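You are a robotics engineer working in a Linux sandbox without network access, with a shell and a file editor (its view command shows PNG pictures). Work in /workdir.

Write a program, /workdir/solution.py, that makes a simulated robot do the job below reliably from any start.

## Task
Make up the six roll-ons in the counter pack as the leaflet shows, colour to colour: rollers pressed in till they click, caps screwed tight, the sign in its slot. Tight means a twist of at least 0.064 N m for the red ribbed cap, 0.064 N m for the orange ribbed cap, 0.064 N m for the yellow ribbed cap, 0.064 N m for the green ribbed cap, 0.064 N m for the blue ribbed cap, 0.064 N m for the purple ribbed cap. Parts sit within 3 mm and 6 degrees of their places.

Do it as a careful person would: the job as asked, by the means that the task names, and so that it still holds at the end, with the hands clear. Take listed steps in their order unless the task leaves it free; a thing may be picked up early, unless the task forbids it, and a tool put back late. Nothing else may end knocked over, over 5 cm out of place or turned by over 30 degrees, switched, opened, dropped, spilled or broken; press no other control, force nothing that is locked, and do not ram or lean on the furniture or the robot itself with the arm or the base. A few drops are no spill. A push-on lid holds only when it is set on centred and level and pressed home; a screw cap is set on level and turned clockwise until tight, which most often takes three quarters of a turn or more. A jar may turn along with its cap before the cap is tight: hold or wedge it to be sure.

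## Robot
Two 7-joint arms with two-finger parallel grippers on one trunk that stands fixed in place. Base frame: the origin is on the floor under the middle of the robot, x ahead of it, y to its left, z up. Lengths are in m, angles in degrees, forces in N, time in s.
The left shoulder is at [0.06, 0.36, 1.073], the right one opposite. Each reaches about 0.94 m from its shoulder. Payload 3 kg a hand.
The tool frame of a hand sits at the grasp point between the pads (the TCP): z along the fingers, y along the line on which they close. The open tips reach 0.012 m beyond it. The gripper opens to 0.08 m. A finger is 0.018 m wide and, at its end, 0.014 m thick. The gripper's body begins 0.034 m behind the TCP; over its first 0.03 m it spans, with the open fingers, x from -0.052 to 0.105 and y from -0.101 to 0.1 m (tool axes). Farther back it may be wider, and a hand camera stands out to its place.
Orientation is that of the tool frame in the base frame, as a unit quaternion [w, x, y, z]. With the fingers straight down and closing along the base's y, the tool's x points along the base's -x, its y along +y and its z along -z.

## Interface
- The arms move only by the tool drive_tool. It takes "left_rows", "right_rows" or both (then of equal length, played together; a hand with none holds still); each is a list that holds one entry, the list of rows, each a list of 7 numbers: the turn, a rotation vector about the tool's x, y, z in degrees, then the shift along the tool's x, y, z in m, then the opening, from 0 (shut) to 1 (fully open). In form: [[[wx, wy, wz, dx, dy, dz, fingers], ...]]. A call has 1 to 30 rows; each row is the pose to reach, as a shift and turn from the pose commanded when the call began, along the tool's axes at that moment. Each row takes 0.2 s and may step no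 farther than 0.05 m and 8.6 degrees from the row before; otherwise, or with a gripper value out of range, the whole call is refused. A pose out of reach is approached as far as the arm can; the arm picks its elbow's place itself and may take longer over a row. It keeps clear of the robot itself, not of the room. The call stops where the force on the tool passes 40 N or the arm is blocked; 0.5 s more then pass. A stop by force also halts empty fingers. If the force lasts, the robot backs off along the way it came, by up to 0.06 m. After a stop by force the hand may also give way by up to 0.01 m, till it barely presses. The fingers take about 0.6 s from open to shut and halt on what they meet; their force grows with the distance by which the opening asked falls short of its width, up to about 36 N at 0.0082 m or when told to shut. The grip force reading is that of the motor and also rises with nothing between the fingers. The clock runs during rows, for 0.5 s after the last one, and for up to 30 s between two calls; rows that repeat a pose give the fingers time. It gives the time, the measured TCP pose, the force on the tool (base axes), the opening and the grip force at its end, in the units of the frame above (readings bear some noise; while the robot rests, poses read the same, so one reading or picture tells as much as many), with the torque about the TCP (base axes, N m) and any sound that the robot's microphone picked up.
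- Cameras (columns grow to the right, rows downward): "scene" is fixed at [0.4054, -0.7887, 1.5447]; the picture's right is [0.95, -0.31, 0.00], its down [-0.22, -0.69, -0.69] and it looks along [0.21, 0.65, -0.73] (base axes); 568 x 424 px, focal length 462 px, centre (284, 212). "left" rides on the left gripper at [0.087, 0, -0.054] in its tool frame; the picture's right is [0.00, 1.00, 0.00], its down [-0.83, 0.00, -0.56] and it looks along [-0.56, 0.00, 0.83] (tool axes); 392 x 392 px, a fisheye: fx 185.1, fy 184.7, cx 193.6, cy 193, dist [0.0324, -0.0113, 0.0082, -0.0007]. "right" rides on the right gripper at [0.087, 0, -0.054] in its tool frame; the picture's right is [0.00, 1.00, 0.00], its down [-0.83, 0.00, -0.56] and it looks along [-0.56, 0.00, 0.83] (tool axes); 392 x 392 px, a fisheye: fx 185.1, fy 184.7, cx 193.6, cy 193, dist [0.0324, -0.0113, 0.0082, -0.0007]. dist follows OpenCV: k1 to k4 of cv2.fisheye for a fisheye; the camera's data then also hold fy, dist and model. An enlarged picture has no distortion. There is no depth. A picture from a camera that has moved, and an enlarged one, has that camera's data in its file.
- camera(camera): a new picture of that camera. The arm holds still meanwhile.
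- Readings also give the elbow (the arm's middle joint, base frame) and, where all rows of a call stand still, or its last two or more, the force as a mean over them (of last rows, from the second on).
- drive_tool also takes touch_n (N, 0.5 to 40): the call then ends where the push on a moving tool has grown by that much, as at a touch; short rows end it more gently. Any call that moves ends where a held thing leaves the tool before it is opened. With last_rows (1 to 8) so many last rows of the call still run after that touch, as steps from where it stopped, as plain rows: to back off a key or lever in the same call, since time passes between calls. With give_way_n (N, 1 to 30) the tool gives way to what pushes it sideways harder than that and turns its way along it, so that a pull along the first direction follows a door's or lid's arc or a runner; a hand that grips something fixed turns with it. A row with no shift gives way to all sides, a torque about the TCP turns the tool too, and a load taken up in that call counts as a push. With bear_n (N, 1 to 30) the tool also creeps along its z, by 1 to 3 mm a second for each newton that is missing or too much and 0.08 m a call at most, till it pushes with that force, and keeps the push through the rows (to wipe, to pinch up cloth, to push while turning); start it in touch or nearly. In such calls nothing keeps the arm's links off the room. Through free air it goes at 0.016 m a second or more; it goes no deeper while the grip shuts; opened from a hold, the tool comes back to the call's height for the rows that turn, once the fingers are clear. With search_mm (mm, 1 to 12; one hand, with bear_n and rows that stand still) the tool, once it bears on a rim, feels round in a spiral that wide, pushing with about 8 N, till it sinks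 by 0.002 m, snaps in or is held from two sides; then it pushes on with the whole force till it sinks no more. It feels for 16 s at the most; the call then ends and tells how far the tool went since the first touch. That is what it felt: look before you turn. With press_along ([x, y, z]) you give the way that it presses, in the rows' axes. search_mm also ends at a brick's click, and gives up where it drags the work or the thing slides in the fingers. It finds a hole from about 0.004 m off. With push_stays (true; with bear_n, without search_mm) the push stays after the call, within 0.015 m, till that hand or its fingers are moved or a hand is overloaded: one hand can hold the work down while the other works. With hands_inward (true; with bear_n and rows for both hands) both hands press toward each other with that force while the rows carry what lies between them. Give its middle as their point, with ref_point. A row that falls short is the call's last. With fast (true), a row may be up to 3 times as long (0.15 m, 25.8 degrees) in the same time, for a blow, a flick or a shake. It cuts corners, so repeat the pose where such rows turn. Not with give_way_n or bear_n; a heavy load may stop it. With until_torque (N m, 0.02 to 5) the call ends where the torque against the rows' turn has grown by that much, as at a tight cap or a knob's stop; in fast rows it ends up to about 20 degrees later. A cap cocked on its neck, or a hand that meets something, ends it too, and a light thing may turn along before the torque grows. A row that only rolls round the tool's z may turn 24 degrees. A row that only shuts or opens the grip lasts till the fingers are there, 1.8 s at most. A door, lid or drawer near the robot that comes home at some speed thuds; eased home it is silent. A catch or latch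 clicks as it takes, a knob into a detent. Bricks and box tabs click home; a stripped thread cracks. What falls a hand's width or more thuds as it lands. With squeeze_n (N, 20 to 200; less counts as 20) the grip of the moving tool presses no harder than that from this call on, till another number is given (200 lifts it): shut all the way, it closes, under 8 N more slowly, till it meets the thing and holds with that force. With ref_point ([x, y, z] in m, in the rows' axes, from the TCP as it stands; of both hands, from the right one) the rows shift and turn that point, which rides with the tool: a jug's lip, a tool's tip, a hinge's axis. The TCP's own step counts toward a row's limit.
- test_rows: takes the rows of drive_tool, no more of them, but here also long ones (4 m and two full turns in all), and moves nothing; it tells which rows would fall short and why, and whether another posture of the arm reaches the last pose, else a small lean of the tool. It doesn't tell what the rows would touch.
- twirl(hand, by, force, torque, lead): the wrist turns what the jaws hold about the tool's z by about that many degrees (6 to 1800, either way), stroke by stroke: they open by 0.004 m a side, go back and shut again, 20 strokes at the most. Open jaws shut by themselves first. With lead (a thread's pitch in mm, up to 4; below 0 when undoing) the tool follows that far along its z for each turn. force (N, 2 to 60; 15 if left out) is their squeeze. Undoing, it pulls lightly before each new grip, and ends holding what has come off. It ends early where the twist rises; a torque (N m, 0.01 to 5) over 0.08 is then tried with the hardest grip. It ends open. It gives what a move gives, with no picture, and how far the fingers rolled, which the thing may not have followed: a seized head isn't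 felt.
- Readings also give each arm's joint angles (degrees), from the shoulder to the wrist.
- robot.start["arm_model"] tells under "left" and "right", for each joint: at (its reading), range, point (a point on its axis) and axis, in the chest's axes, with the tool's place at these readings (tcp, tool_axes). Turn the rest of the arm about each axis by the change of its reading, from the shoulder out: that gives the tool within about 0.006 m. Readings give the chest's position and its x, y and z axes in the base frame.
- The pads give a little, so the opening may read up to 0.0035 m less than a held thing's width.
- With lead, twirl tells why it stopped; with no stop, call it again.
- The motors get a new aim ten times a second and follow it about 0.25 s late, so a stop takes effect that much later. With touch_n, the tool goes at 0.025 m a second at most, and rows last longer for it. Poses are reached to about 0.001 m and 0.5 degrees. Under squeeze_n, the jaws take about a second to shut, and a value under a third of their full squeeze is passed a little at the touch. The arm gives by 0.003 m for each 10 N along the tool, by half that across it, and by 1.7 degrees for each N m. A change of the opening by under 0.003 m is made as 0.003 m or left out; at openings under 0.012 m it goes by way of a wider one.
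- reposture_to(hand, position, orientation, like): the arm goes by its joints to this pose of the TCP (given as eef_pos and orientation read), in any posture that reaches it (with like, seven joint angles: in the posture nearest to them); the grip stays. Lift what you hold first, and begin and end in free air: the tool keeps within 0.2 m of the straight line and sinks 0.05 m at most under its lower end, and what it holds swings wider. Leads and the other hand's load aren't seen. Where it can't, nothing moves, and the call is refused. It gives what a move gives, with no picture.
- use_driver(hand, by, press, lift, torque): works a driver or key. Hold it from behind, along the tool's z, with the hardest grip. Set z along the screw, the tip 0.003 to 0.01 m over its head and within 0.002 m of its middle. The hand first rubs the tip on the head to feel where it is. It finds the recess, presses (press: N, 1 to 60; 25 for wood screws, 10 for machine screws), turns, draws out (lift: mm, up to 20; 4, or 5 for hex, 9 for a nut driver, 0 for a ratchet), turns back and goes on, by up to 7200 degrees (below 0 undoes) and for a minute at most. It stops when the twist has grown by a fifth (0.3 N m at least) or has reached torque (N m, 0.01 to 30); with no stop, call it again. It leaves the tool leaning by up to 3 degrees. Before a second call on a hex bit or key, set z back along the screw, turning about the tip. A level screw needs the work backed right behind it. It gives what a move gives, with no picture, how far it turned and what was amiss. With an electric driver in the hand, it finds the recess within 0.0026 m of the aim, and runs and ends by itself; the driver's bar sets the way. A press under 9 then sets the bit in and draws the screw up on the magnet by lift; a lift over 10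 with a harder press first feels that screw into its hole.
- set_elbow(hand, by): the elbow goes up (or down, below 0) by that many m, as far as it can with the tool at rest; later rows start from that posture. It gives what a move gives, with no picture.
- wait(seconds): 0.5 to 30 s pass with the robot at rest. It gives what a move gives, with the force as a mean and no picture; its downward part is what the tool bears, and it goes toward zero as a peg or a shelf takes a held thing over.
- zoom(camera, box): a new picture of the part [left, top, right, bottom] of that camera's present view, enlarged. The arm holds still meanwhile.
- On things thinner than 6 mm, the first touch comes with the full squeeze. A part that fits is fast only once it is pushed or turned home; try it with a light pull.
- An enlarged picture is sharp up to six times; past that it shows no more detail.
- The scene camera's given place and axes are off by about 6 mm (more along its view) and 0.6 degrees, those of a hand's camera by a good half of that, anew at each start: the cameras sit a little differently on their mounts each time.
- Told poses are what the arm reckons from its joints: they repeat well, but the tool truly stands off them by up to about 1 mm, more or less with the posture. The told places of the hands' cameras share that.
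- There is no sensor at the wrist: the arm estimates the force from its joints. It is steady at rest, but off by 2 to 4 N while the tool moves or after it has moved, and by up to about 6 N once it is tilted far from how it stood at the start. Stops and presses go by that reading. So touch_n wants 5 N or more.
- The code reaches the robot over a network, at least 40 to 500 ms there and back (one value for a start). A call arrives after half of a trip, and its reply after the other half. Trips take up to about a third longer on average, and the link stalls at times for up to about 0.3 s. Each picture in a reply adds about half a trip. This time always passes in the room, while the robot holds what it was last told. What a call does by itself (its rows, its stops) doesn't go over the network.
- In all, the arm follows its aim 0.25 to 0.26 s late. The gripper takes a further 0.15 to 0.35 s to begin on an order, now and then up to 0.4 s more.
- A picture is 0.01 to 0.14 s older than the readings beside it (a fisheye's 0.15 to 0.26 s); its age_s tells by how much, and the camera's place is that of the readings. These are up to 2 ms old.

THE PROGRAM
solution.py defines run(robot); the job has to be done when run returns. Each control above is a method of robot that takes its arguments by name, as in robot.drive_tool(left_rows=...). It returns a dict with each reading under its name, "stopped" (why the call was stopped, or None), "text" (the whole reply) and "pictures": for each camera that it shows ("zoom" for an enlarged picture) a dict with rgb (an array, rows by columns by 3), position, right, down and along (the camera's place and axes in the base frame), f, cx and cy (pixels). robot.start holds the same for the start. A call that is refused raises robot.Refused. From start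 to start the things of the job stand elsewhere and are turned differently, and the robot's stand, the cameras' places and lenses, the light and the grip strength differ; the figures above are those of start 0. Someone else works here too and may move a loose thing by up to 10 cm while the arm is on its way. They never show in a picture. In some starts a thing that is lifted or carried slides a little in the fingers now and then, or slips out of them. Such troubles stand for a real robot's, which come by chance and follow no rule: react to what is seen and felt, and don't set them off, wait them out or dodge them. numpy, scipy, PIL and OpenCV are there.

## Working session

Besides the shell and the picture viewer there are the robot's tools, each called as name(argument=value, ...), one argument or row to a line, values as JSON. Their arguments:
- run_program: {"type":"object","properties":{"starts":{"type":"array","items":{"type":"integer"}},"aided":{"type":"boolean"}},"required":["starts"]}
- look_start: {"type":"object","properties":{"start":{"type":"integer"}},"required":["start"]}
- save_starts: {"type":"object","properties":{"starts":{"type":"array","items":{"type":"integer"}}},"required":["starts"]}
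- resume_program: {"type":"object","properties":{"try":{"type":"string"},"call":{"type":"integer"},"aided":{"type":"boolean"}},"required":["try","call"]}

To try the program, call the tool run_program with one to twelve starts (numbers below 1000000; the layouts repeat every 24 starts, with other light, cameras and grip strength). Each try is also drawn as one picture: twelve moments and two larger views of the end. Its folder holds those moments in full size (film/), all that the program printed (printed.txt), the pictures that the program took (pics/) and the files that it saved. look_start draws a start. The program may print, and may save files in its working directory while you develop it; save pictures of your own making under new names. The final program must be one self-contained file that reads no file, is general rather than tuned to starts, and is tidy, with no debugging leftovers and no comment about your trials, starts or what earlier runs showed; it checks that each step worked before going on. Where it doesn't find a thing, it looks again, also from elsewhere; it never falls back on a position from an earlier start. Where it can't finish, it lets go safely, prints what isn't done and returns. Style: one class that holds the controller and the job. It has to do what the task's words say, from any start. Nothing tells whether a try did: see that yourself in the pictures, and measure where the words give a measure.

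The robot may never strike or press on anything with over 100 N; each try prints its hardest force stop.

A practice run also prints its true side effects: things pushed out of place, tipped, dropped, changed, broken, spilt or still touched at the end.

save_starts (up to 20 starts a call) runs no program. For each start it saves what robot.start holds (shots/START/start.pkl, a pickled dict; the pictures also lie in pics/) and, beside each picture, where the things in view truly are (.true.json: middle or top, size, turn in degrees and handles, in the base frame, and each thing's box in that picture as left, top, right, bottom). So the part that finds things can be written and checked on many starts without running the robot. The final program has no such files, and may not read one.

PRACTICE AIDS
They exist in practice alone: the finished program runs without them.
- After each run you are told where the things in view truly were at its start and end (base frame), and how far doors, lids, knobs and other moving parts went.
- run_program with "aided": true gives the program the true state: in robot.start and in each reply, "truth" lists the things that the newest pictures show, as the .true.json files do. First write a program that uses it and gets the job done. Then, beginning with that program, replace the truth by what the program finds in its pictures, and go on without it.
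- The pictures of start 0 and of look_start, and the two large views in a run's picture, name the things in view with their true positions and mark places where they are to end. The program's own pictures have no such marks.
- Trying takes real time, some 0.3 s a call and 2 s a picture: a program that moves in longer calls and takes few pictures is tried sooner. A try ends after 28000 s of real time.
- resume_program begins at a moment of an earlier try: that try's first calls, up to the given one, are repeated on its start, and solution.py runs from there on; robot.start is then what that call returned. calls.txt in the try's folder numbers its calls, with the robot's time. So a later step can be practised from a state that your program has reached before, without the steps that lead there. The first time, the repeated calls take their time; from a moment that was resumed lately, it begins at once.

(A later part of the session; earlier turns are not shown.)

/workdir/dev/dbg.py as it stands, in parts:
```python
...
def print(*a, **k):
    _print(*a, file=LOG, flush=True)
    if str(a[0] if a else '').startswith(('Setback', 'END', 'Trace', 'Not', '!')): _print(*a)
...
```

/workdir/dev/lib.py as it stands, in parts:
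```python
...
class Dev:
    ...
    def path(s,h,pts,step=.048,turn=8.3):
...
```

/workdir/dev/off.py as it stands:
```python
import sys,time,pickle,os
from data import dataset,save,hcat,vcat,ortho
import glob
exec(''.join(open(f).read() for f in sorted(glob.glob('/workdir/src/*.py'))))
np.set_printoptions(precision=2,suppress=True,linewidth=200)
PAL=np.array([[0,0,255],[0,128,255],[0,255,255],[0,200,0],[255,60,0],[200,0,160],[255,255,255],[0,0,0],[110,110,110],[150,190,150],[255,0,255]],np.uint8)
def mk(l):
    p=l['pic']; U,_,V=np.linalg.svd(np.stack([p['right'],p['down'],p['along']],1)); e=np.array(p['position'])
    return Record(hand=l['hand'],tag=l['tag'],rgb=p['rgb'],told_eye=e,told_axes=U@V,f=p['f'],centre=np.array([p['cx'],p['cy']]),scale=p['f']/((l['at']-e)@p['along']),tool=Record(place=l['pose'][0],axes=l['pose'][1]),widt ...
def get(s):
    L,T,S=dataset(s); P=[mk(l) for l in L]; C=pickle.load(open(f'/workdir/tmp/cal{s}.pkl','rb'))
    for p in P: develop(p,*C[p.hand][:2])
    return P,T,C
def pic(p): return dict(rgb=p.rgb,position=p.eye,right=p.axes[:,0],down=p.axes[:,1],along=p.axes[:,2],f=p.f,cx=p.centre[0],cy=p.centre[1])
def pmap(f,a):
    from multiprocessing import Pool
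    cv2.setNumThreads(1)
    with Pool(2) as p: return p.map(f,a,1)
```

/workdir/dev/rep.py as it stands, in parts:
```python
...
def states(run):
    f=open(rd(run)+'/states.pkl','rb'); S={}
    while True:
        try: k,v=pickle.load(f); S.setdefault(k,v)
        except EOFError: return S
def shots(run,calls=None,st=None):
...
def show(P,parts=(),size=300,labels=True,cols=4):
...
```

```bash
cd /workdir; cat src/3_plan.py
```

```text
def shoulder(hand):
    return SHOULDER * [1, SIDE[hand], 1]


def wrist(hand, pose):
    fingers = pose.axes[:, 2]
    back = pose.place - WRIST_BEHIND * fingers
    inward = shoulder(hand) - back
    return back + WRIST_ASIDE * unit(inward - (inward @ fingers) * fingers)


def heading(vector):
    return np.degrees(np.arctan2(vector[1], vector[0]))


def wrapped(degrees):
    return (degrees + 180) % 360 - 180


def easy_yaw(hand, pose):
    """The tool's yaw at which the last joint stands in the middle of its range."""
    return heading(pose.place - shoulder(hand)) - 45 * SIDE[hand]


def attitude(hand, pose):
    """The tool's lean (a rotation vector) and its yaw, counted so that the wrist can turn from one to another."""
    (xx, xy, x), (yx, yy, y), (_, _, z) = pose.axes
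    lean = np.array([y, -x, 0]) * np.arctan2(np.hypot(x, y), -z) / (np.hypot(x, y) + 1e-12)
    middle = easy_yaw(hand, pose)
    return lean, middle + wrapped(heading([yy - xx, -xy - yx]) - middle)


def ease(hand, pose):
    """How easily the arm takes a pose: 1 with room to spare, below 0 if it cannot."""
    spare = ARM_LENGTH - np.linalg.norm(wrist(hand, pose) - shoulder(hand))
    if spare < 0:
        return -1
    twist = abs(attitude(hand, pose)[1] - easy_yaw(hand, pose))
    return min(spare / 0.04, (WRIST_RANGE - twist) / 30, 1)


def shifted(pose, shift):
    return Record(place=pose.place + shift, axes=pose.axes)


def at_least(pose, height):
    return shifted(pose, max(height - pose.place[2], 0) * UP)


def box_skin(middle, half, step):
    points = lattice(*[np.linspace(-size, size, 2 + int(2 * size / step)) for size in half])
    return middle + points[(abs(points) > np.array(half) - 1e-6).any(1)]


def skin(part):
    return SHAPES[part.kind].skin[::2] @ frame_about(part.axis).T + part.centre


def seated(pack, kind, hole):
    """A part as it sits in the finished pack."""
    centre = placed(pack, HOLES[hole]) + (SEAT[kind] - PACK_TOP) * UP
    return Record(kind=kind, colour=None if kind == "plug" else hole, centre=centre, axis=UP)


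def tray_skin(tray, hand):
    rims = [border(*(TRAY_HALF - inset), 4 * MM) + height * UP
            for inset, height in ((0, TRAY_RIM), (4 * MM, TRAY_RIM), (0, TRAY_FLOOR - 2 * MM))]
    fittings = [box_skin([x, 0, (top + TRAY_FLOOR) / 2], [half_x, half_y, (top - TRAY_FLOOR) / 2], 6 * MM)
                for x, half_x, half_y, top in FITTINGS[hand]]
    return placed(tray, np.vstack(rims + fittings))


def obstacles(room, *left_out):
    """Points on everything that stands on the table, but for the things left out."""
    slope = np.array([[np.cos(np.radians(LEAFLET_SLOPE)), 0, np.sin(np.radians(LEAFLET_SLOPE))], [0, 1, 0]])
    sheet = lattice(np.arange(0, 0.33, 0.012), np.linspace(-LEAFLET_HALF, LEAFLET_HALF, 36)) @ slope
    things = [(room.leaflet, placed(room.leaflet, sheet))]
    things += [(tray, tray_skin(tray, hand)) for hand, tray in room.trays.items()]
    things += [(room.pack, placed(room.pack, box_skin(-PACK_HALF[2] * UP, PACK_HALF, 7 * MM)))]
    things += [(room.pack, skin(seated(room.pack, kind, hole))) for kind, hole in room.done]
    things += [(part, skin(part)) for part in room.parts]
    if room.sign:
        things.append((room.sign, placed(room.sign, box_skin(0, SIGN_HALF, 6 * MM))))
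    return np.vstack([points for thing, points in things if not any(thing is other for other in left_out)])


def box_distance(points, half):
    beyond = abs(points) - half
    return np.linalg.norm(np.maximum(beyond, 0), axis=-1) + np.minimum(beyond.max(-1), 0)


def floor_under(room, points):
    on_tray = [(abs(local(tray, points))[..., :2] < TRAY_HALF).all(-1) for tray in room.trays.values()]
    return np.where(np.any(on_tray, 0), TRAY_FLOOR, TABLE)


def headroom(room, pose, width):
    """Height of the hand's lowest corner above the table or tray beneath it."""
    corners = placed(pose, hand_corners(width))
    return (corners[..., 2] - floor_under(room, corners)).min()


def clearance(hand, pose, width, points):
    """Distance of the hand and its wrist from the nearest of the points, up to 3 cm."""
    middles, halves, axes = hand_boxes(width)
    near = local(pose, points)
    near = near[(abs(near - [0.025, 0, -0.1]) < [0.115, 0.135, 0.145]).all(1)]
    from_hand = box_distance((near - middles[:, None]) @ axes, halves[:, None]).min(initial=0.03)
    return min(from_hand, np.linalg.norm(points - wrist(hand, pose), axis=1).min() - WRIST_RADIUS)


def in_hand(pose, part):
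    """The part in the tool's frame, as the closing fingers centre and align it."""
    axis = part.axis @ pose.axes
    axis = unit(axis * ([0, 1, 0] if abs(axis[1]) > 0.7 else [1, 0, 1]))
    return Record(kind=part.kind, colour=part.colour, centre=local(pose, part.centre) * [1, 0, 1], axis=axis)


def in_room(pose, held):
    return Record(kind=held.kind, colour=held.colour, centre=placed(pose, held.centre), axis=pose.axes @ held.axis)


def load_points(pose, held):
    """Points on what a hand holds."""
    if held is None:
        return np.zeros((0, 3))
    return placed(pose, placed(held, box_skin(0, SIGN_HALF, 0.015)) if held.kind == "sign" else skin(held)[::3])


def upright_pitch(held):
    """The tool's pitch at which a held part stands upright."""
    return np.degrees(np.arctan2(-held.axis[0], -held.axis[2]))


def carrying(held, axes, centre):
    """The tool's pose, with these axes, that brings a held part's middle to a place."""
    return Record(place=centre - axes @ held.centre, axes=axes)


def grasp_aims(part, ways):
    """(way, merit, axes, point between the pads) of the ways to take a part, whatever is around it.

    "direct" holds it from above, ready to go in; "hand over" holds its lower end crosswise
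    for the other hand to take; "fetch" is any hold that will move it to a better place.
    """
    lean, along = np.degrees(np.arccos(np.clip(part.axis[2], -1, 1))), heading(part.axis)
    if "direct" in ways and lean < 40:
        tilt = turn("z", along) @ turn("y", lean) @ turn("z", -along)
        for yaw, pitch in lattice(range(0, 360, 15), (0, -12, 12, -24, 24) if part.kind == "bottle" else [0]):
            for rise in GRIP_ABOVE[part.kind]:
                yield "direct", -abs(pitch) / 15, tilt @ tool_axes(along + yaw, pitch), part.centre + rise * part.axis
    if "hand over" in ways and 40 <= lean < 140:
        for roll in (0, -10, 10):
            point = part.centre - GRIP_BELOW[part.kind] * part.axis
            yield "hand over", -abs(roll) / 15, tool_axes(along, 90 - lean, roll), point
    if "fetch" in ways:
        middle = part.centre + (2 * MM if part.kind == "plug" else 0) * part.axis
        for yaw, pitch, roll in lattice(range(0, 360, 15), range(-50, 21, 10), (0, -12, 12)):
            axes = tool_axes(along + yaw, pitch, roll)
            skew = np.degrees(np.arcsin(min(abs(axes[:, 1] @ part.axis), 1)))
            merit = -abs(pitch) / 30 - abs(roll) / 15 - min(skew, 105 - skew) / 15
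            aside = 5 * MM * unit(axes[:, 0] * (1 - UP))
            if part.kind == "bottle" and skew < 70:
                aside, merit = 0.016 * part.axis, merit - skew / 15
            for side in (0, -1, 1):
                yield "fetch", merit - 0.6 * abs(side), axes, middle + side * aside


def grasps(hand, part, room, ways):
    """The grasps of a part that the hand can make in these ways, best first."""
    if np.linalg.norm((part.centre - shoulder(hand))[:2]) > 0.91:
        return []
    points, own = obstacles(room, part), skin(part)
    points = points[np.linalg.norm(points - part.centre, axis=1) < 0.35]
    aims = [(way, merit, ease(hand, Record(place=point, axes=axes)), axes, point)
            for way, merit, axes, point in grasp_aims(part, ways)]
    found = []
    for way, merit, comfort, axes, point in sorted(aims, key=lambda aim: -aim[1] - aim[2]):
        if comfort < 0.1 or (len(found) > 5 and merit + comfort < found[5].merit):
            continue
        span = 2 * abs((own - point) @ axes[:, 1]).max()
        for gap, rise in ((6 * MM, 0), (3.5 * MM, 0), (3.5 * MM, 2.5 * MM)):
            pose, width = Record(place=point, axes=axes), min(span + 2 * gap, FULL_OPENING)
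            raised = max(2 * MM - headroom(room, pose, width), 0) + rise
            pose = shifted(pose, raised * UP)
            if local(pose, point)[2] > 9.6 * MM or clearance(hand, pose, width, own) < MM:
                continue
            room_left = min(clearance(hand, pose, width, points), 6 * MM)
            if room_left > 1.5 * MM:
                penalty = (6 * MM - room_left) / (1.5 * MM) + (gap < 6 * MM) / 2 + (rise > 0) / 2
                found.append(Record(hand=hand, way=way, part=part, pose=pose, width=width,
                                    held=in_hand(pose, part), merit=merit + comfort - penalty))
                found.sort(key=lambda grasp: -grasp.merit)
            if room_left == 6 * MM or room_left < -4 * MM:
                break
    return found


def settings(hand, held, centre, pitch, room, points, width):
    """The poses, best first, from which the hand can set a held part at a place with this pitch."""
    found = []
    for yaw in range(0, 360, 10):
        pose = carrying(held, tool_axes(yaw, pitch), centre)
        merit = ease(hand, pose)
        if merit > 0.2 and headroom(room, pose, width) > MM:
            room_left = clearance(hand, pose, width, points)
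            if room_left > 2 * MM:
                found.append((merit + min(room_left, 0.012) / 0.006, pose))
    return [pose for _, pose in sorted(found, key=lambda entry: -entry[0])]


def setting(hand, held, hole, room):
    """The hand's pose with a held part seated in a hole of the pack, or None if it cannot be."""
    goal, width = seated(room.pack, held.kind, hole), 2 * SHAPES[held.kind].radius + 8 * MM
    points = obstacles(Record(**{**vars(room), "done": [entry for entry in room.done if entry[1] != hole]}))
    return next(iter(settings(hand, held, goal.centre, upright_pitch(held), room, points, width)), None)


def taken_over(part):
    """How a part sits in the hand that took it from the other."""
    centre = GRIP_ABOVE[part.kind][0] * UP
    return Record(kind=part.kind, colour=part.colour, centre=centre, axis=-UP)


def best_grasp(part, hole, room, fetch=True):
    """The best way to get a part into a hole or, failing that, to a better place."""
    options = []
    for hand in SIDE:
        found = grasps(hand, part, room, ["direct"])[:12]
        if setting(OTHER[hand], taken_over(part), hole, room):
            options += grasps(hand, part, room, ["hand over"])[:1]
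        options += [next((grasp for grasp in found if setting(hand, grasp.held, hole, room)), None)]
    options = [grasp for grasp in options if grasp]
    if fetch and all(grasp.merit < -1.5 for grasp in options):
        options += [grasp for hand in SIDE for grasp in grasps(hand, part, room, ["fetch"])[:1]]
    return max(options, key=lambda grasp: grasp.merit - 2 * (grasp.way == "fetch"), default=None)


def sign_setting(held, pack, shift=(0, 0, 0), slant=0, pivot=(0, 0, 0)):
    """The hand's pose with the sign in its slot, slanted in its plane about a pivot and shifted, both from the slot's mouth."""
    tilt = turn("y", slant)
    middle = SLOT + shift + pivot + tilt @ ((SIGN_HALF[2] + PACK_FLOOR - PACK_TOP) * UP - pivot)
    axes = pack.axes @ tilt @ held.axes.T
    return Record(place=placed(pack, middle) - axes @ held.place, axes=axes)


def sign_grasp(room):
    """The left hand's best hold on the top of the sign, from which it also reaches the slot."""
    options, points = [], obstacles(room, room.sign)
    for yaw, along, back_to_front in lattice((0, 180), (0, -0.025, 0.025), (0, 180)):
        pose = Record(place=placed(room.sign, np.array([along, 0, SIGN_HALF[2] - 0.014])), axes=room.sign.axes @ tool_axes(yaw))
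        held = Record(kind="sign", colour=None, place=local(pose, room.sign.place),
                      axes=pose.axes.T @ room.sign.axes @ turn("z", back_to_front))
        merit = min(ease("left", pose), ease("left", sign_setting(held, room.pack)))
        if merit > 0.15 and clearance("left", pose, 0.016, points) > 4 * MM:
            options.append(Record(pose=pose, held=held, merit=merit - 30 * abs(along) - back_to_front / 60))
    return max(options, key=lambda option: option.merit, default=None)


def resting_places(hand, held, start, room):
    """Poses, nearest first, from which a held part can be left in the open, ready for either hand."""
    points = obstacles(room)
    spots = lattice(np.arange(room.front + 0.07, 0.8, 0.02), np.arange(-0.5, 0.55, 0.02), [TABLE])
    spots[:, 2] = floor_under(room, spots)
    space = KDTree(points[:, :2]).query(spots[:, :2])[0] - SHAPES[held.kind].half
    away = np.linalg.norm((spots - shoulder(hand))[:, :2], axis=1)
    cost = np.linalg.norm(spots - start, axis=1) + 8 * np.maximum(0.035 - space, 0) + 5 * np.maximum(away - 0.75, 0)
    upright = upright_pitch(held)
    pitches = [0] if abs(held.axis[1]) > 0.5 else sorted([upright, upright - 90, upright + 90], key=abs)[:2]
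    for spot in spots[np.argsort(cost)[:25]]:
        for pitch in pitches:
            standing = pitch == upright and abs(held.axis[1]) < 0.5
            centre = spot + UP * (SHAPES[held.kind].half if standing else SHAPES[held.kind].radius)
            width = 2 * abs(skin(held)[:, 1]).max() + 0.012
            if -60 < pitch < 30:
                yield from settings(hand, held, centre, pitch, room, points, width)


def is_free(pose, half, shift, points):
    """Whether a level thing can slide by a shift without closing in on any of the points."""
    points = local(pose, points[points[:, 2] < PACK_TOP])[:, :2]
    needed = np.minimum(box_distance(points, half) - MM, 0.012)
    steps = (shift @ pose.axes)[:2] * np.linspace(0, 1, 15)[1:, None, None]
    return (box_distance(points - steps, half) > needed).all()


def pack_shift(room):
    """The short, free slide after which the left hand reaches all of the pack, and the right hand most of it."""
    shifts = lattice(np.arange(-24, 7), np.arange(-20, 21), [0]) / 100
    spots = placed(room.pack, np.vstack([HOLES, SLOT])) + shifts[:, None]
    far = {hand: np.linalg.norm((spots - shoulder(hand))[..., :2], axis=-1) - UPRIGHT_REACH for hand in SIDE}
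    cost = (np.linalg.norm(shifts, axis=1) + 30 * np.maximum(far["left"], 0).max(1)
            + 3 * np.maximum(far["right"][:, :6], 0).max(1))
    corners = placed(room.pack, lattice((-1, 1), (-1, 1), [0]) * PACK_HALF)
    cost[corners[:, 0].min() + shifts[:, 0] < room.front + 0.005] += 9
    points = obstacles(room, room.pack)
    return next(shift for shift in shifts[np.argsort(cost)] if is_free(room.pack, PACK_HALF[:2], shift, points))


def riders(room, side):
    """What stands on a tray."""
    on_tray = [part for part in room.parts if (abs(local(room.trays[side], part.centre))[:2] < TRAY_HALF).all()]
    return on_tray + ([room.sign] if side == "left" and room.sign else [])


def after_slide(room, side, shift):
    """The room as it will be once a tray has slid, and its parts in their old order."""
    moved = riders(room, side)
    parts = [Record(**{**vars(part), "centre": part.centre + shift * any(part is other for other in moved)})
             for part in room.parts]
    sign = shifted(room.sign, shift) if side == "left" and room.sign else room.sign
    trays = {**room.trays, side: shifted(room.trays[side], shift)}
    return Record(**{**vars(room), "parts": parts, "sign": sign, "trays": trays})


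def tray_shifts(room, side):
    """Free slides of a tray: toward the robot, and to either side."""
    tray = room.trays[side]
    points = obstacles(room, tray, *riders(room, side))
    for choices in (lattice((-0.09, -0.07, -0.05), (0, 0.03, -0.03)), [(0, 0.04)], [(0, -0.04)]):
        shifts = [tray.axes @ [x, y, 0] for x, y in choices]
        yield from [shift for shift in shifts
                    if tray.place[0] + shift[0] > room.front + 0.07 and is_free(tray, TRAY_HALF, shift, points)][:1]


def pressing(pose, spots, shift, room, *moving):
    """(hand, pose) that puts both open fingertips on a thing's top and can follow it through a slide."""
    options, fixed, points = [], obstacles(room, *moving), obstacles(room)
    for hand in SIDE:
        for x, y, top, yaw in spots:
            for way, pitch in lattice((0, 180), (0, -15, 15)):
                tool = Record(place=placed(pose, np.array([x, y, 0])) * (1 - UP) + (top + 0.019) * UP,
                              axes=tool_axes(heading(pose.axes[:, 0]) + yaw + way, pitch))
                merit = min(ease(hand, tool), ease(hand, shifted(tool, shift)))
                if merit > 0.2 and min(clearance(hand, tool, PRESS_WIDTH, points),
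                                       clearance(hand, shifted(tool, shift), PRESS_WIDTH, fixed)) > 4 * MM:
                    options.append((merit - abs(pitch) / 15 - np.hypot(x, y) * 5, hand, tool))
    return max(options, key=lambda option: option[0], default=(0, None, None))[1:]


def unhidden(eye, points, parts):
    """Which points no part hides from the eye."""
    rays = points[:, None] + np.arange(0, 0.1, 0.004)[:, None] * unit(eye - points)[:, None]
    return np.all([part_distance(part, rays).min(1) > 1.5 * MM for part in parts] + [np.ones(len(points))], 0)


def camera_pose(eye, point):
    """The tool's pose at which its camera looks from the eye straight at a point."""
    ray = unit(point - eye)
    axes = tool_axes(heading(ray), np.degrees(np.arccos(-ray[2])) - CAMERA_TILT)
    return Record(place=eye - axes @ CAMERA_PLACE, axes=axes)


def viewpoints(hand, point, distances, tilts, points):
    """Poses in free air from which the hand's camera looks at a point."""
    for yaw, tilt in lattice(range(0, 360, 20), tilts):
        for distance in distances:
            back = turn("z", yaw) @ turn("y", -tilt) @ UP
            pose = camera_pose(point + distance * back, point)
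            if ease(hand, pose) > 0.25 and pose.place[2] > 0.85 and clearance(hand, pose, 0.08, points) > 0.02:
                yield Record(pose=pose, eye=point + distance * back, back=back, yaw=yaw, tilt=tilt)
                break


def spread_out(views, count):
    """So many of the views, as unlike in yaw and tilt as they can be."""
    marks = np.array([np.r_[unit(view.back[:2]), view.tilt / 45] for view in views])
    chosen = [0]
    for _ in range(count - 1):
        chosen.append(np.linalg.norm(marks[:, None] - marks[chosen], axis=-1).min(1).argmax())
    return [views[index] for index in chosen]


def view_pair(hand, part, room, grasp):
    """Two clear views of a part from well apart; one shows an end of it, the last is near the grasp."""
    views = list(viewpoints(hand, part.centre, (0.24, 0.3), (15, 30, 45), obstacles(room)))
    others = [other for other in room.parts if 0 < np.linalg.norm(other.centre - part.centre) < 0.12]
    others += [seated(room.pack, *entry) for entry in room.done if entry[0] == "bottle"]
    marks = skin(part)[::5]
    for view in views:
        clear = unhidden(view.eye, marks, others)
        if room.sign:
            clear &= ~behind_sign(view.eye, marks, room.sign)
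        to_top = marks + (view.eye - marks) * np.maximum(PACK_TOP - marks[:, 2:], 0) / (view.eye[2] - marks[:, 2:])
        clear &= box_distance(local(room.pack, to_top)[:, :2], PACK_HALF[:2]) > 2 * MM
        view.merit = 6 * clear.mean() - abs(attitude(hand, view.pose)[1] - attitude(hand, grasp)[1]) / 600
        view.end_on = min(abs(view.back @ part.axis), 0.6) * (part.kind == "cap")

    def merit(pair):
        first, last = pair
        apart = min(np.linalg.norm(first.back - last.back), 0.8)
        return first.merit + 1.5 * last.merit + 3 * apart + 3 * max(first.end_on, last.end_on)

    return [view.pose for view in max(permutations(views, 2), key=merit, default=[])]


def meeting(room):
    """The poses of both hands for a hand-over, each leaning 45 degrees, at a low and open spot."""
    points = obstacles(room)
    spots = lattice(np.arange(room.front + 0.08, 0.76, 0.03), np.arange(-0.21, 0.22, 0.03), (0.83, 0.86, 0.89, 0.93))
    off_pack = box_distance(local(room.pack, spots)[:, :2], PACK_HALF[:2])
    cost = spots[:, 2] + 2 * np.maximum(0.04 - off_pack, 0) + 0.1 * np.linalg.norm(spots[:, :2] - [0.66, 0], axis=1)
    for spot in spots[np.argsort(cost)]:
        poses = {hand: Record(place=spot, axes=tool_axes(-90 * side, 45)) for hand, side in SIDE.items()}
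        sweep = [(hand, shifted(pose, [0, SIDE[hand] * back, 0])) for hand, pose in poses.items()
                 for back in (0, 0.03, 0.06, 0.09)]
        if all(ease(hand, pose) > 0.3 and clearance(hand, pose, 0.04, points) > 0.02 for hand, pose in sweep):
            return poses


def route(hand, start, goal, step):
    """The poses on the straight way to a goal, the wrist turning the way that its range allows."""
    (lean, yaw), (last_lean, last_yaw) = attitude(hand, start), attitude(hand, goal)
    degrees = abs(last_yaw - yaw) + 1.1 * np.degrees(np.linalg.norm(last_lean - lean))
    count = int(max(np.linalg.norm(goal.place - start.place) / step, degrees / 8.2)) + 1
    return [Record(place=start.place + share * (goal.place - start.place),
                   axes=Rotation.from_rotvec(lean + share * (last_lean - lean)).as_matrix()
                   @ tool_axes(yaw + share * (last_yaw - yaw)))
            for share in np.arange(1, count + 1) / count]
```

```bash
cd /workdir; cat src/2_find.py; cat dev/dbg.py; cat dev/build.py; cat dev/m3.py; cat dev/rep.py
```

```text
def border(half_x, half_y, step):
    """Points on the sides of a level rectangle."""
    xs, ys = (np.linspace(-half, half, 2 + int(2 * half / step)) for half in (half_x, half_y))
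    return np.vstack([lattice(xs, [-half_y, half_y], [0]), lattice([-half_x, half_x], ys, [0])])


def find_furniture(shots):
    """The trays, the foot of the leaflet and the table's outline."""
    cloth = plan_view(shots, 0.745)[..., CLOTH]
    plan = cv2.GaussianBlur(np.dstack([cloth < 0.25, cloth > 0.25]).astype(np.float32), (0, 0), 1.5)
    inner, outer = (border(*(TRAY_HALF + margin), 0.02) for margin in (-0.003, 0.003))
    rim, layers = np.vstack([inner, outer]), np.repeat([0, 1], [len(inner), len(outer)])
    trays = {}
    for hand, side in SIDE.items():
        pose = match(plan, rim, layers, np.arange(0.62, 0.85, 0.006), side * np.arange(0.02, 0.6, 0.006),
                     np.arange(-30, 31, 3))[1]
        trays[hand] = level_pose(*pose, 0)
    foot = lattice([0.005], np.linspace(-0.2, 0.2, 21), [0])
    ends = lattice([0.02, 0.04, 0.06], [-1, 1], [0])
    inner = np.vstack([foot, ends * [1, LEAFLET_HALF - 0.01, 0]])
    outer = np.vstack([foot - [0.01, 0, 0], ends * [1, LEAFLET_HALF + 0.01, 0]])
    pose = match(plan, np.vstack([inner, outer]), np.repeat([0, 1], len(inner)), np.arange(0.86, 1.03, 0.006),
                 np.arange(-0.3, 0.5, 0.008), np.arange(-30, 31, 3))[1]
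    rows, columns = ((cloth > 0.5).mean(axis) > 0.2 for axis in (1, 0))
    front = PLAN_CORNER[0] + CELL * rows.argmax()
    sides = PLAN_CORNER[1] + CELL * np.flatnonzero(columns)[[0, -1]]
    return Record(trays=trays, leaflet=level_pose(*pose, TABLE), front=front, sides=sides)


def in_view(shot, points, sign=None):
    """Which points are in the picture, hidden neither by the fingers nor by the sign."""
    seen = lookup(shot, shot.labels, points, UNSEEN) != UNSEEN
    return seen if sign is None else seen & ~behind_sign(shot.eye, points, sign)


def behind_sign(eye, points, sign):
    eye, points = local(sign, eye), local(sign, points)
    crossing = eye + (points - eye) * (eye[1] / (eye[1] - points[..., 1:2] + 1e-9))
    return (eye[1] * points[..., 1] < 0) & (abs(crossing[..., ::2]) < SIGN_HALF[::2] + 2 * MM).all(-1)


def nudged(pose, x):
    """A pose after a shift and a small turn, both along its own axes."""
    return Record(place=pose.place + pose.axes @ x[:3],
                  axes=pose.axes @ Rotation.from_rotvec(x[3:] / LEVER).as_matrix())


def fit_sign(sign, shots, free, tolerances=(4, 1.5, 0.5)):
    """Fits the sign to its dots and its outline; free holds the ways it can move as rows."""
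    dots = SIGN_DOTS[:, None] + 7 * MM * circle(10)[:, [0, 2, 1]]
    edge = border(SIGN_HALF[0], SIGN_HALF[2], 0.012)[:, [0, 2, 1]]
    edge = edge[edge[:, 2] > -0.035]
    for tolerance in tolerances:
        marks = []
        for shot in shots:
            facing = unit(local(sign, shot.eye))[1]
            if abs(facing) > 0.12:
                face = np.array([-np.sign(facing), 1, 1]), np.array([0, np.sign(facing) * SIGN_HALF[1], 0])
                marks += [(shot, colour, dot * face[0] + face[1]) for colour, dot in enumerate(dots)]
                marks.append((shot, BLACK, edge - face[1] * (edge[:, 2:] > 0.055)))
        marks = [(shot, label, points[in_view(shot, placed(sign, points))]) for shot, label, points in marks]
        marks = [mark for mark in marks if len(mark[2])]
        if not marks:
            return sign, 0

        def gaps(x):
            pose = nudged(sign, x @ free)
            return np.concatenate([edge_gap(shot, label, placed(pose, points)) for shot, label, points in marks])

        x = settle(gaps, np.zeros(len(free)), tolerance * MM)
        sign, misfit = nudged(sign, x @ free), abs(gaps(x))
    return sign, np.mean(misfit < MM)


def upright_sign(tray):
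    foot = placed(tray, np.array([FITTINGS["left"][2][0], 0, 0.748]))
    return Record(place=foot + SIGN_HALF[2] * UP, axes=turn("z", heading(tray.axes[:, 0]) - 90))


def find_sign(shots, tray):
    """The sign in its holder, where it can lean a little either way."""
    sign, quality = fit_sign(upright_sign(tray), shots, SIGN_PLAY)
    return sign if quality > 0.3 else None


def label_of(part):
    return WHITE if part.kind == "plug" else part.colour


def coverage(shots, label, points, sign):
    """Share of the sightings of each set of points that bear the label."""
    hits = total = 0
    for shot in shots:
        seen = in_view(shot, points, sign)
        hits = hits + (seen & (lookup(shot, shot.labels, points, UNSEEN) == label)).sum(-1)
        total = total + seen.sum(-1)
    return hits / np.maximum(total, points.shape[-2] * min(len(shots), 2) * 0.6)


def fit_part(part, shots, sign=None, free=None, tolerances=(3, 1.2, 0.5)):
    """Fits a round part to its silhouettes and rates the fit from 0 to 1.

    The rows of free are the shifts and turns that it may make; left out, it may make any.
    """
    label, shape = label_of(part), SHAPES[part.kind]
    part, free = Record(**{**vars(part), "quality": 0}), np.eye(6) if free is None else free
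    for tolerance in tolerances:
        views = [(shot, outline(part, shot.eye)) for shot in shots]
        views = [(shot, points[in_view(shot, points, sign)] - part.centre) for shot, points in views]
        views = [view for view in views if len(view[1]) > 5]
        if not views:
            return part

        def motion(x):
            return (x @ free)[:3], Rotation.from_rotvec((x @ free)[3:] / shape.half).as_matrix()

        def gaps(x):
            shift, tilt = motion(x)
            found = [edge_gap(shot, label, part.centre + shift + points @ tilt.T) for shot, points in views]
            return np.concatenate(found + [0.02 * x, [(x @ free)[3:] @ part.axis]])

        x = settle(gaps, np.zeros(len(free)), tolerance * MM)
        misfit = gaps(x)[:-len(free) - 1]
        part.centre, part.axis = part.centre + motion(x)[0], motion(x)[1] @ part.axis
    core = shape.core @ frame_about(part.axis).T + part.centre
    part.quality = np.mean(1 / (1 + (misfit / MM) ** 2)) * coverage(shots, label, core, sign) ** 0.5
    return part


def flipped(part):
    return Record(**{**vars(part), "axis": -part.axis})


def at_rest(part, room):
    """The part lying or standing, whichever is nearer, on the table or tray beneath it."""
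    upright, shape = abs(part.axis[2]) > 0.8, SHAPES[part.kind]
    axis = unit(part.axis * (UP if upright else 1 - UP))
    height = floor_under(room, part.centre) + (shape.half if upright else shape.radius)
    return Record(**{**vars(part), "centre": np.r_[part.centre[:2], height], "axis": axis})


def closed_end(cap, shots):
    """Positive if the cap's axis points to its closed end: the open one is darker than its rim."""
    vote, steps = 0, np.linspace(-10, 10, 41)
    for shot in shots:
        way = np.sign((shot.eye - cap.centre) @ cap.axis)
        end = cap.centre + way * SHAPES["cap"].half * cap.axis
        facing = way * unit(shot.eye - end) @ cap.axis
        line = end + steps[:, None] * MM * unit(np.cross(shot.eye - end, cap.axis))
        if facing > 0.3 and np.isin(lookup(shot, shot.labels, line, UNSEEN), (cap.colour, BLACK)).mean() > 0.8:
            light = lookup(shot, shot.rgb.max(2), line, 0)
            rim = min(light[steps < -7].max(), light[steps > 7].max()) + 1.0
            vote += way * facing * np.clip(np.median(light[abs(steps) < 4]) / rim - 0.72, -0.2, 0.2)
    return vote


def showing(shots, point):
    return [shot for shot in shots if in_view(shot, point[None])[0]]


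def find_near(kind, colour, point, shots, room):
    """The best pose of a loose part near a point, from a wide choice of attitudes."""
    part, shape, shots = Record(kind=kind, colour=colour), SHAPES[kind], showing(shots, point)
    axes = np.vstack([UP] + [unit(circle(count) + rise * UP) for count, rise in ((6, 1.7), (12, 0.45), (16, 0))])
    cores = np.array([shape.core[::2] @ frame_about(axis).T for axis in axes])
    for step in shape.half / np.array([2, 3, 6]):
        shifts = step * lattice(*[(-1, 0, 1)] * 3)
        points = point + shifts[:, None, None] + cores
        scores = coverage(shots, label_of(part), points, room.sign) + np.zeros(points.shape[:2])
        scores -= 50 * np.maximum(TABLE + MM - points[..., 2].min(-1), 0)
        shift, attitude = np.unravel_index(scores.argmax(), scores.shape)
        point = point + shifts[shift]
    part.centre, part.axis, part.quality = point, axes[attitude], 0
    if scores.max() < 0.45:
        return part
    starts = [part] if kind == "cap" else [part, flipped(part)]
    loose = best([fit_part(start, shots, room.sign) for start in starts])
    starts = [loose] if kind == "cap" else [loose, flipped(loose)]
    if kind == "plug":
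        starts += [Record(**{**vars(loose), "axis": axis}) for axis in circle(4)]
    if kind == "bottle":
        starts = [start for start in starts if start.axis[2] > -0.8]
    resting = best([fit_part(at_rest(start, room), shots, room.sign, np.eye(6)[[0, 1, 5]]) for start in starts])
    part = resting if resting.quality > (0.65 if kind == "plug" else 0.85) * loose.quality else loose
    part.vote = closed_end(part, shots) if kind == "cap" else 1
    return part if part.vote >= 0 else flipped(part)


def best(fits):
    return max(fits, key=lambda fit: fit.quality)


def on_table(points, room):
    """Which points lie over the table, but neither on the pack nor on the leaflet."""
    leaflet, pack = local(room.leaflet, points), local(room.pack, points)
    return ((points[:, 0] > room.front - 0.01) & (points[:, 0] < 1.05)
            & (points[:, 1] > room.sides[0]) & (points[:, 1] < room.sides[1])
            & ((leaflet[:, 0] < 0) | (abs(leaflet[:, 1]) > LEAFLET_HALF + 0.005))
            & (abs(pack[:, :2]) > PACK_HALF[:2]).any(1))


def find_parts(kind, colour, shots, room):
    """All that may be loose parts of a kind and colour."""
    label = label_of(Record(kind=kind, colour=colour))
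    seeds = []
    for shot in shots:
        _, _, stats, middles = cv2.connectedComponentsWithStats((shot.labels == label).astype(np.uint8))
        area = stats[1:, cv2.CC_STAT_AREA] / (shot.scale * MM) ** 2
        middles = middles[1:][(area > 50) & (area < (700 if kind == "plug" else 3000))] + 0.5
        seeds += [on_level(shot, middles, height) for height in (0.749, 0.757, 0.766, 0.778)]
    seeds = np.vstack(seeds)
    seeds = seeds[on_table(seeds, room)]
    scores = coverage(shots, label, seeds[:, None] + circle(5) * SHAPES[kind].radius / 2, room.sign)
    parts = []
    for _ in range(16 if kind == "plug" else 5):
        if not len(seeds) or scores.max() < 0.45:
            break
        seed = seeds[scores.argmax()]
        part = find_near(kind, colour, seed, shots, room)
        scores[np.linalg.norm(seeds - seed, axis=1) < 0.012] = 0
        if part.quality > 0.3 and on_table(part.centre[None], room)[0]:
            scores[part_distance(part, seeds) < 3 * MM] = 0
            parts.append(part)
    return parts


def find_loose(shots, room, wanted):
    """The likeliest loose parts, as many of each (kind, colour) as are wanted, no two in one place."""
    wanted, found = list(wanted), []
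    candidates = [part for name in set(wanted) for part in find_parts(*name, shots, room)]
    for part in sorted(candidates, key=lambda part: -part.quality - 0.2 * (part.kind == "bottle")):
        if (part.kind, part.colour) in wanted and all(part_distance(other, part.centre) > 3 * MM for other in found):
            wanted.remove((part.kind, part.colour))
            found.append(part)
    return found


# ---- debugging harness (aided runs only) ----
import pickle, time, base64, traceback
np.set_printoptions(precision=1, suppress=True, linewidth=200)
_print = print; LOG = open('log.txt', 'w')
def print(*a, **k):
    _print(*a, file=LOG, flush=True)
    if str(a[0] if a else '').startswith(('Setback', 'END', 'Trace', 'Not', '!')): _print(*a)
class Spy:
    def __init__(s, robot): s.r, s.n, s.truth, s.start, s.Refused, s.t = robot, N0, robot.start.get('truth') or [], dict(robot.start), robot.Refused, 0
    def __getattr__(s, name):
        def f(**k):
            r = getattr(s.r, name)(**k); s.n += 1; s.t = r.get('t', s.t); s.last = r
            if r.get('truth') is not None: s.truth = r['truth']
            extra = [l for l in r['text'].split('\n') if not any(l.startswith(w) for w in ('left_', 'right_', 'chest', 't:')) and 'stops so far' not in l and 'joints allow' not in l] if name != 'zoom' else []
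            if extra and (VERB or 'touch_n' not in k): print(f'   [{s.n}]', ' | '.join(extra)[:260])
            return r
        return f
def brief(a):
    if isinstance(a, Record):
        if hasattr(a, 'way'): return f'{a.hand} {a.way} m{a.merit:.1f} {a.part.kind}{a.part.colour} {a.part.centre*1e3} yaw{attitude(a.hand,a.pose)[1]-easy_yaw(a.hand,a.pose):.0f} lean{np.degrees(np.linalg.norm(attitude(a.hand,a.pose)[0])):.0f}'
        return ''
    if isinstance(a, np.ndarray): return str(a * 1e3)
    return str(a) if isinstance(a, (str, int, float)) else ''
class Dbg(Job):
    def err(s, p):
        T = [t for t in s.robot.truth if p.kind in t['name'] and (p.colour is None or COLOURS[p.colour] in t['name'])]
        if not T: return None, 'no truth'
        t = min(T, key=lambda t: np.linalg.norm(p.centre - t['centre'])); e = (np.array(t['centre']) - p.centre) * 1e3
        if p.kind == 'plug' and np.linalg.norm(e) > 15: return None, 'no truth'
        return e, f"tilt {t['tilt']} (est {np.degrees(np.arccos(np.clip(p.axis[2], -1, 1))):.0f})"
    def pack_err(s):
        T = [t for t in s.robot.truth if 'pack' in t['name']]
        return f"pack err {(T[0]['centre'] - s.room.pack.place)[:2] * 1e3} {wrapped(T[0]['yaw'] - s.room.pack.yaw):.1f}" if T else ''
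    def look(s, hand, point, half):
        p = super().look(hand, point, half)
        open('shots.pkl', 'ab').write(pickle.dumps((s.robot.n, {k: v for k, v in vars(p).items() if k not in ('rgb', 'labels', 'gaps')}, s.mount[hand], s.white[hand], s.robot.truth))); return p
    def survey(s):
        super().survey(); r = s.room
        print('  survey', s.pack_err(), 'sign', r.sign is not None, ' '.join(f'{p.kind[0]}{p.colour if p.colour is not None else ""}:{p.quality*100:.0f}' for p in r.parts), 'mount', s.mount['left'] * 1e3, s.mount['right'] * 1e3)
    def sight_pack(s, hand):
        old = s.room.pack
        try: super().sight_pack(hand)
        finally:
            o = f'  sight {s.pack_err()} moved {(s.room.pack.place - old.place)[:2] * 1e3} {s.room.pack.yaw-old.yaw:.1f}'
            if s.held[hand] and s.held[hand].kind != 'sign':
                e, t = s.err(in_room(s.pose(hand), s.held[hand])); o += f' HELD {s.held[hand].kind} {None if e is None else e @ s.pose(hand).axes} {t}'
            print(o)
    def inspect(s, g):
        p = super().inspect(g); print(f'  INSP {p.kind} q{p.quality:.2f} vote {p.vote:.2f} err', *s.err(p)); return p
    def touch(s, hand, goal, force=7):
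        d = super().touch(hand, goal, force); print(f'  touch [{s.robot.n}] short {d*1e3:.1f} z {s.pose(hand).place[2]*1e3:.1f} F{np.array(s.readings[hand+"_force"])}'); return d
    def bear(s, hand, force, still, poses=(), **o):
        r = super().bear(hand, force, still, poses, **o); print(f'  bear [{s.robot.n}] {force} {"search" if "search_mm" in o else ""} at {s.pose(hand).place*1e3} F{np.array(s.readings[hand+"_force"])} op {s.opening(hand)*1e3:.1f}'); return r
    def close_on(s, hand, held, a, b):
        super().close_on(hand, held, a, b); print(f'  grip {s.opening(hand)*1e3:.1f} F{np.array(s.readings[hand+"_force"])}')
    def checkpoint(s):
        st = {k: v for k, v in vars(s).items() if k not in ('robot', 'lens', 'readings')}
        st['lens'] = {h: {**{k: s.lens[h][k] for k in ('f', 'cx', 'cy')}, 'rgb': [0] * 392} for h in SIDE}
        st['readings'] = {k: v for k, v in s.readings.items() if k not in ('pictures', 'truth')}
        open('states.pkl', 'ab').write(pickle.dumps((s.robot.n, st)))
def logged(name, save):
    inner = getattr(Dbg, name)
    def f(s, *a, **k):
        if save: s.checkpoint()
        print(f'{"*" if save else ""}[{s.robot.n} t{s.robot.t:.0f} c{time.process_time():.0f}] {name}', *map(brief, a))
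        try: return inner(s, *a, **k)
        except RuntimeError: s.checkpoint(); raise
    setattr(Dbg, name, f)
for name in ('pick', 'hand_over', 'put_in', 'set_down', 'slide_tray', 'make_room', 'advance', 'secure', 'bring_pack_near', 'place_sign', 'survey'):
    if hasattr(Dbg, name): logged(name, name in ('advance', 'secure', 'bring_pack_near', 'place_sign', 'put_in', 'hand_over'))
def run(robot):
    spy = Spy(robot)
    if STATE:
        job = Dbg.__new__(Dbg); vars(job).update(pickle.loads(base64.b64decode(STATE))); job.robot = spy
    else: job = Dbg(spy)
    try: main(job)
    except Exception: print('Trace', traceback.format_exc()[-420:])
    print('END', spy.n, 'calls t', spy.t, 'cpu %.0f' % time.process_time(), 'done', len(job.done), 'fast', len(job.fast), 'sign', job.sign_in)
"""build.py final | dbg [main.py] [RUNDIRPREFIX call]"""
import sys,glob,pickle,base64
src=''.join(open(f).read() for f in sorted(glob.glob('/workdir/src/*.py')))
if sys.argv[1]!='final':
    main=open(sys.argv[2]).read() if len(sys.argv)>2 and sys.argv[2]!='-' else 'def main(job): job.run()\n'
    st,n='',0
    if len(sys.argv)>3:
        f=open(glob.glob(f'/workdir/runs/{sys.argv[3]}')[0]+'/states.pkl','rb'); n=int(sys.argv[4]); S={}
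        while True:
            try: k,v=pickle.load(f); S.setdefault(k,v)
            except EOFError: break
        st=base64.b64encode(pickle.dumps(S[n])).decode()
    src+=f'\nSTATE={st!r}\nN0={n}\nVERB=False\nPAD=0\n'+open('/workdir/dev/dbg.py').read()+main
open('/workdir/solution.py','w').write(src); compile(src,'s','exec')
def main(job):
    job.take_sign(); job.slot_sign(); job.checkpoint(); print('!cp',job.robot.n)
    h='left'; held=job.held[h]; pack=job.room.pack
    def rep():
        job.look(h,placed(pack,SLOT),.1)
        T=[t for t in job.robot.truth if 'sign' in t['name']][0]; p=job.pose(h)
        print('! sign err',(T['centre']-placed(p,held.place))@pack.axes*1e3,T['yaw'],T['tilt'],job.pack_err(),'op',job.opening(h))
    job.arrive(h,sign_setting(held,pack,(0,0,.029))); rep()
    job.look(h,placed(job.pose(h),np.array([.07,0,.1])),.02)
    d=job.touch(h,sign_setting(held,pack,(0,0,-.003))); print('! short',d); rep()
    if d>.01:
        job.bear(h,10,2,search_mm=3); print('!',job.robot.last['text'][-420:]); rep()
"""offline replay helpers: state(run,call), shots(run,ids)"""
from off import *
import json
def rd(run): return glob.glob(f'/workdir/runs/{run}*')[0]
def states(run):
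    f=open(rd(run)+'/states.pkl','rb'); S={}
    while True:
        try: k,v=pickle.load(f); S.setdefault(k,v)
        except EOFError: return S
def shots(run,calls=None,st=None):
    f=open(rd(run)+'/shots.pkl','rb'); L=[]; files=sorted(glob.glob(rd(run)+'/pics/*zoom.png'))
    while True:
        try: L.append(pickle.load(f))
        except EOFError: break
    out=[]
    for (n,d,m,w,T),fn in zip(L,files[-len(L):]):
        if calls is None or n in calls:
            p=Record(**d); p.rgb=cv2.imread(fn)[:,:,::-1].copy(); p.n=n; p.truth=T
            develop(p,*((m,w) if st is None else (st['mount'][p.hand],st['white'][p.hand]))); out.append(p)
    return out
def show(P,parts=(),size=300,labels=True,cols=4):
    ims=[]
    for p in P:
        a=p.rgb[:,:,::-1].copy()
        for q in parts:
            for u in project(p,outline(q,p.eye) if hasattr(q,'kind') else q)[0]: cv2.circle(a,tuple(map(int,u)),1,(255,0,255),-1)
        cv2.putText(a,str(p.n),(2,14),0,.5,(255,255,0)); ims.append(a)
        if labels: ims.append(PAL[p.labels])
    from sheet import sheet; sheet(ims,cols=min(cols,len(ims)),size=size)
```

```bash
cd /workdir; cat dev/m2.py; python3 dev/build.py dbg dev/m2.py '025*' 383; ls runs | tail -5; ls runs/026*
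```

```text
def main(job):
    job.make_up()
022_start7
023_start4
024_start4
025_start4
026_start4
calls.txt
film
film.png
log.txt
pics
printed.txt
shots.pkl
solution.py
states.pkl
```

resume_program(
  try="025_start4",
  call=383,
  aided=true,
)

```text
start 4: the program ran to its end; ended at 966 s after 27 calls; force stops 0; side effects: none; picture: runs/027_start4/film.png
truly, at the start (base frame, m): counter pack middle [0.79, 0.04, 0.755], turned 71.0 degrees; red slim bottle middle [0.768, 0.399, 0.778], turned 54.0 degrees; orange slim bottle middle [0.64, 0.255, 0.778], turned -142.0 degrees; yellow slim bottle middle [0.807, 0.271, 0.778], turned 71.0 degrees; green slim bottle middle [0.657, 0.553, 0.75], turned -174.0 degrees; blue slim bottle middle [0.62, 0.377, 0.778], turned 84.0 degrees; purple slim bottle middle [0.544, 0.336, 0.772], turned 176.0 degrees; black sign middle [0.813, 0.376, 0.805], turned -88.0 degrees; roller plug middle [0.607, -0.11, 0.753], turned 28.0 degrees; red ribbed cap middle [0.861, -0.142, 0.75], turned -15.0 degrees; roller plug middle [0.731, -0.268, 0.753], turned -2.0 degrees; orange ribbed cap middle [0.651, -0.336, 0.757], turned 52.0 degrees; roller plug middle [0.654, -0.168, 0.753], turned -17.0 degrees; yellow ribbed cap middle [0.762, -0.186, 0.757], turned -67.0 degrees; roller plug middle [0.543, -0.266, 0.747], turned 174.0 degrees; green ribbed cap middle [0.596, -0.163, 0.757], turned -117.0 degrees
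truly, at the end (base frame, m): counter pack middle [0.645, 0.032, 0.755], turned 71.0 degrees; red slim bottle middle [0.611, -0.022, 0.778], turned -136.0 degrees; orange slim bottle middle [0.632, 0.037, 0.778], turned 68.0 degrees; yellow slim bottle middle [0.652, 0.095, 0.778], turned -149.0 degrees; green slim bottle middle [0.658, -0.039, 0.778], turned 179.0 degrees; blue slim bottle middle [0.678, 0.02, 0.778], turned -66.0 degrees; purple slim bottle middle [0.7, 0.078, 0.778], turned 57.0 degrees; black sign middle [0.813, 0.376, 0.805], turned -88.0 degrees; roller plug middle [0.607, -0.11, 0.753], turned 28.0 degrees; red ribbed cap middle [0.861, -0.142, 0.75], turned -15.0 degrees; roller plug middle [0.726, -0.162, 0.753], turned 17.0 degrees; orange ribbed cap middle [0.651, -0.336, 0.757], turned 52.0 degrees; roller plug middle [0.654, -0.168, 0.753], turned -17.0 degrees; yellow ribbed cap middle [0.765, -0.193, 0.757], turned -69.0 degrees; roller plug middle [0.611, -0.022, 0.813], turned 4.0 degrees; green ribbed cap middle [0.596, -0.163, 0.757], turned -117.0 degrees
Trace e "solution.py", line 1578, in f
    try: return inner(s, *a, **k)
                ~~~~~^^^^^^^^^^^^
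  File "solution.py", line 1446, in advance
    self.pick(grasp)
    ~~~~~~~~~^^^^^^^
  File "solution.py", line 1578, in f
    try: return inner(s, *a, **k)
                ~~~~~^^^^^^^^^^^^
  File "solution.py", line 1225, in pick
    raise RuntimeError(f"the {part.kind} has moved")
RuntimeError: the plug has moved

END 410 calls t 965.6 cpu 9 done 9 fast 3 sign False
```

```bash
cd /workdir; cat runs/027_start4/log.txt | head -40; cd dev; export OMP_NUM_THREADS=1 OPENBLAS_NUM_THREADS=1; cat > /tmp/t.py <<'E'
import sys; sys.path.insert(0,'/workdir/dev')
from rep import *
S=states('027'); print(list(S)); st=S[max(S)]
P=shots('027'); print([p.n for p in P])
parts=[p for p in st['room'].parts if p.kind=='plug']
for p in parts: print(p.centre,p.axis,p.quality)
show(P,parts[-1:],size=330,cols=6)
E
python3 /tmp/t.py
```

```text
*[383 t0 c1] bring_pack_near
*[383 t0 c1] advance plug
  INSP plug q0.55 vote 1.00 err [-0.4 -0.6 -0.2] tilt 90 (est 90)
[389 t920 c7] pick right fetch m1.0 plugNone [ 731.4 -267.4  753.2] yaw34 lean0
  touch [393] short 0.5 z 759.6 F[-2.3 -0.5  1.5]
  grip 12.9 F[-2.6 -0.7  1.3]
[395 t932 c7] set_down right
  touch [399] short 0.8 z 759.7 F[-0.9 -0.8 -0.3]
*[401 t944 c8] advance plug
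  INSP plug q0.57 vote 1.00 err [-0.7 -0.5 -0.2] tilt 90 (est 90)
[405 t955 c9] pick right hand over m0.7 plugNone [ 741.7 -259.5  753.2] yaw128 lean0
Trace e "solution.py", line 1578, in f
    try: return inner(s, *a, **k)
                ~~~~~^^^^^^^^^^^^
  File "solution.py", line 1446, in advance
    self.pick(grasp)
    ~~~~~~~~~^^^^^^^
  File "solution.py", line 1578, in f
    try: return inner(s, *a, **k)
                ~~~~~^^^^^^^^^^^^
  File "solution.py", line 1225, in pick
    raise RuntimeError(f"the {part.kind} has moved")
RuntimeError: the plug has moved

END 410 calls t 965.6 cpu 9 done 9 fast 3 sign False
[383, 401, 410]
[387, 389, 392, 403, 405, 410]
[ 0.61 -0.11  0.75] [-0.45  0.89  0.  ] 0.5899523146267668
[ 0.65 -0.17  0.75] [0.27 0.96 0.  ] 0.5240701084464665
[ 0.74 -0.26  0.75] [-1.   -0.03  0.  ] 0.5733347847136679
```

View /workdir/tmp/a.png

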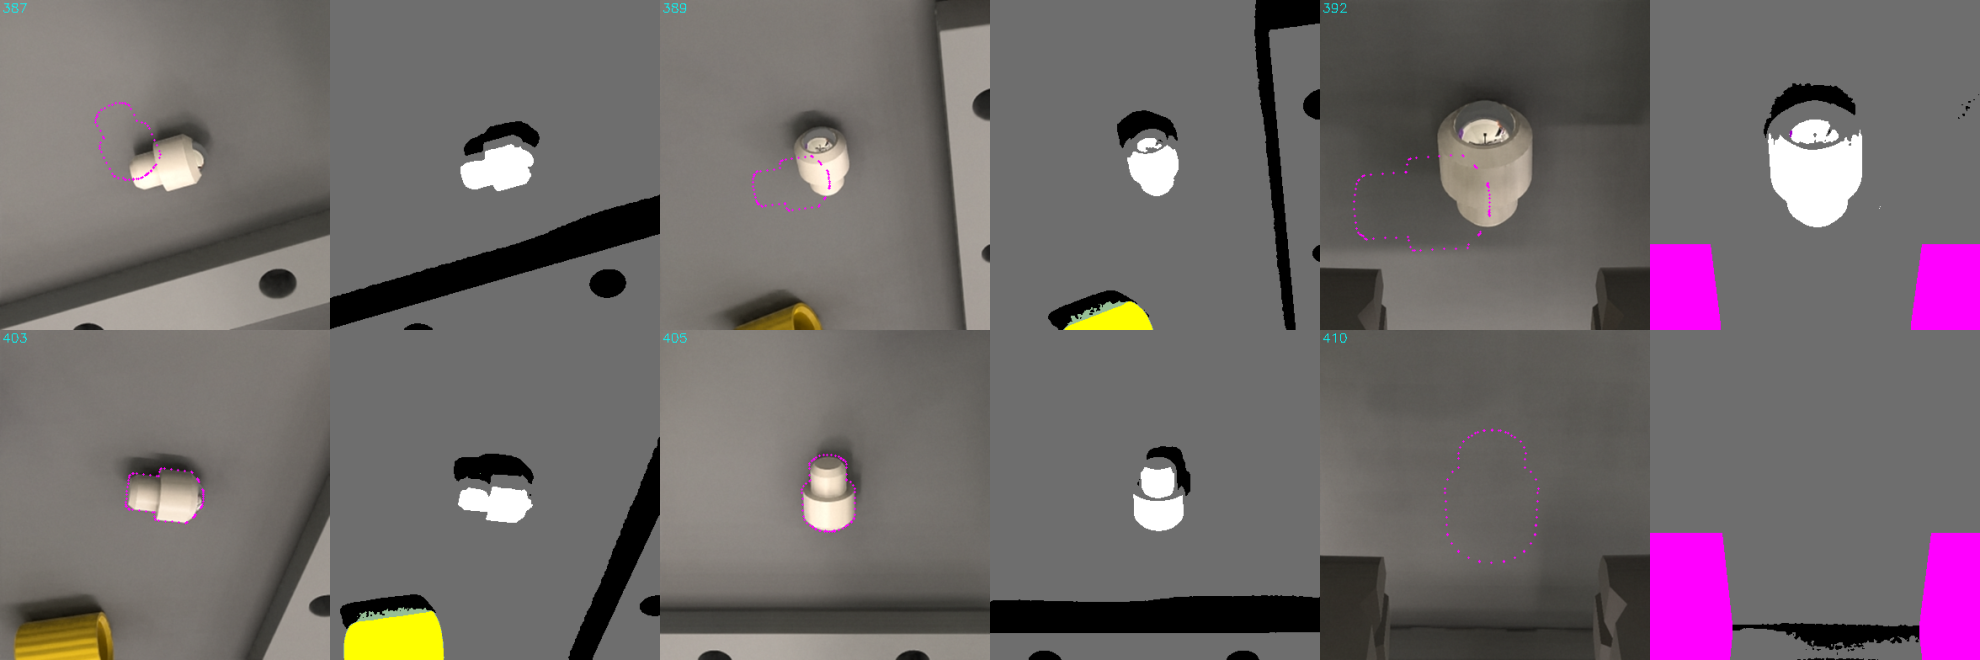

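```bash
cd /workdir; python3 dev/build.py dbg - '027*' 410
```

```text
(no output)
```

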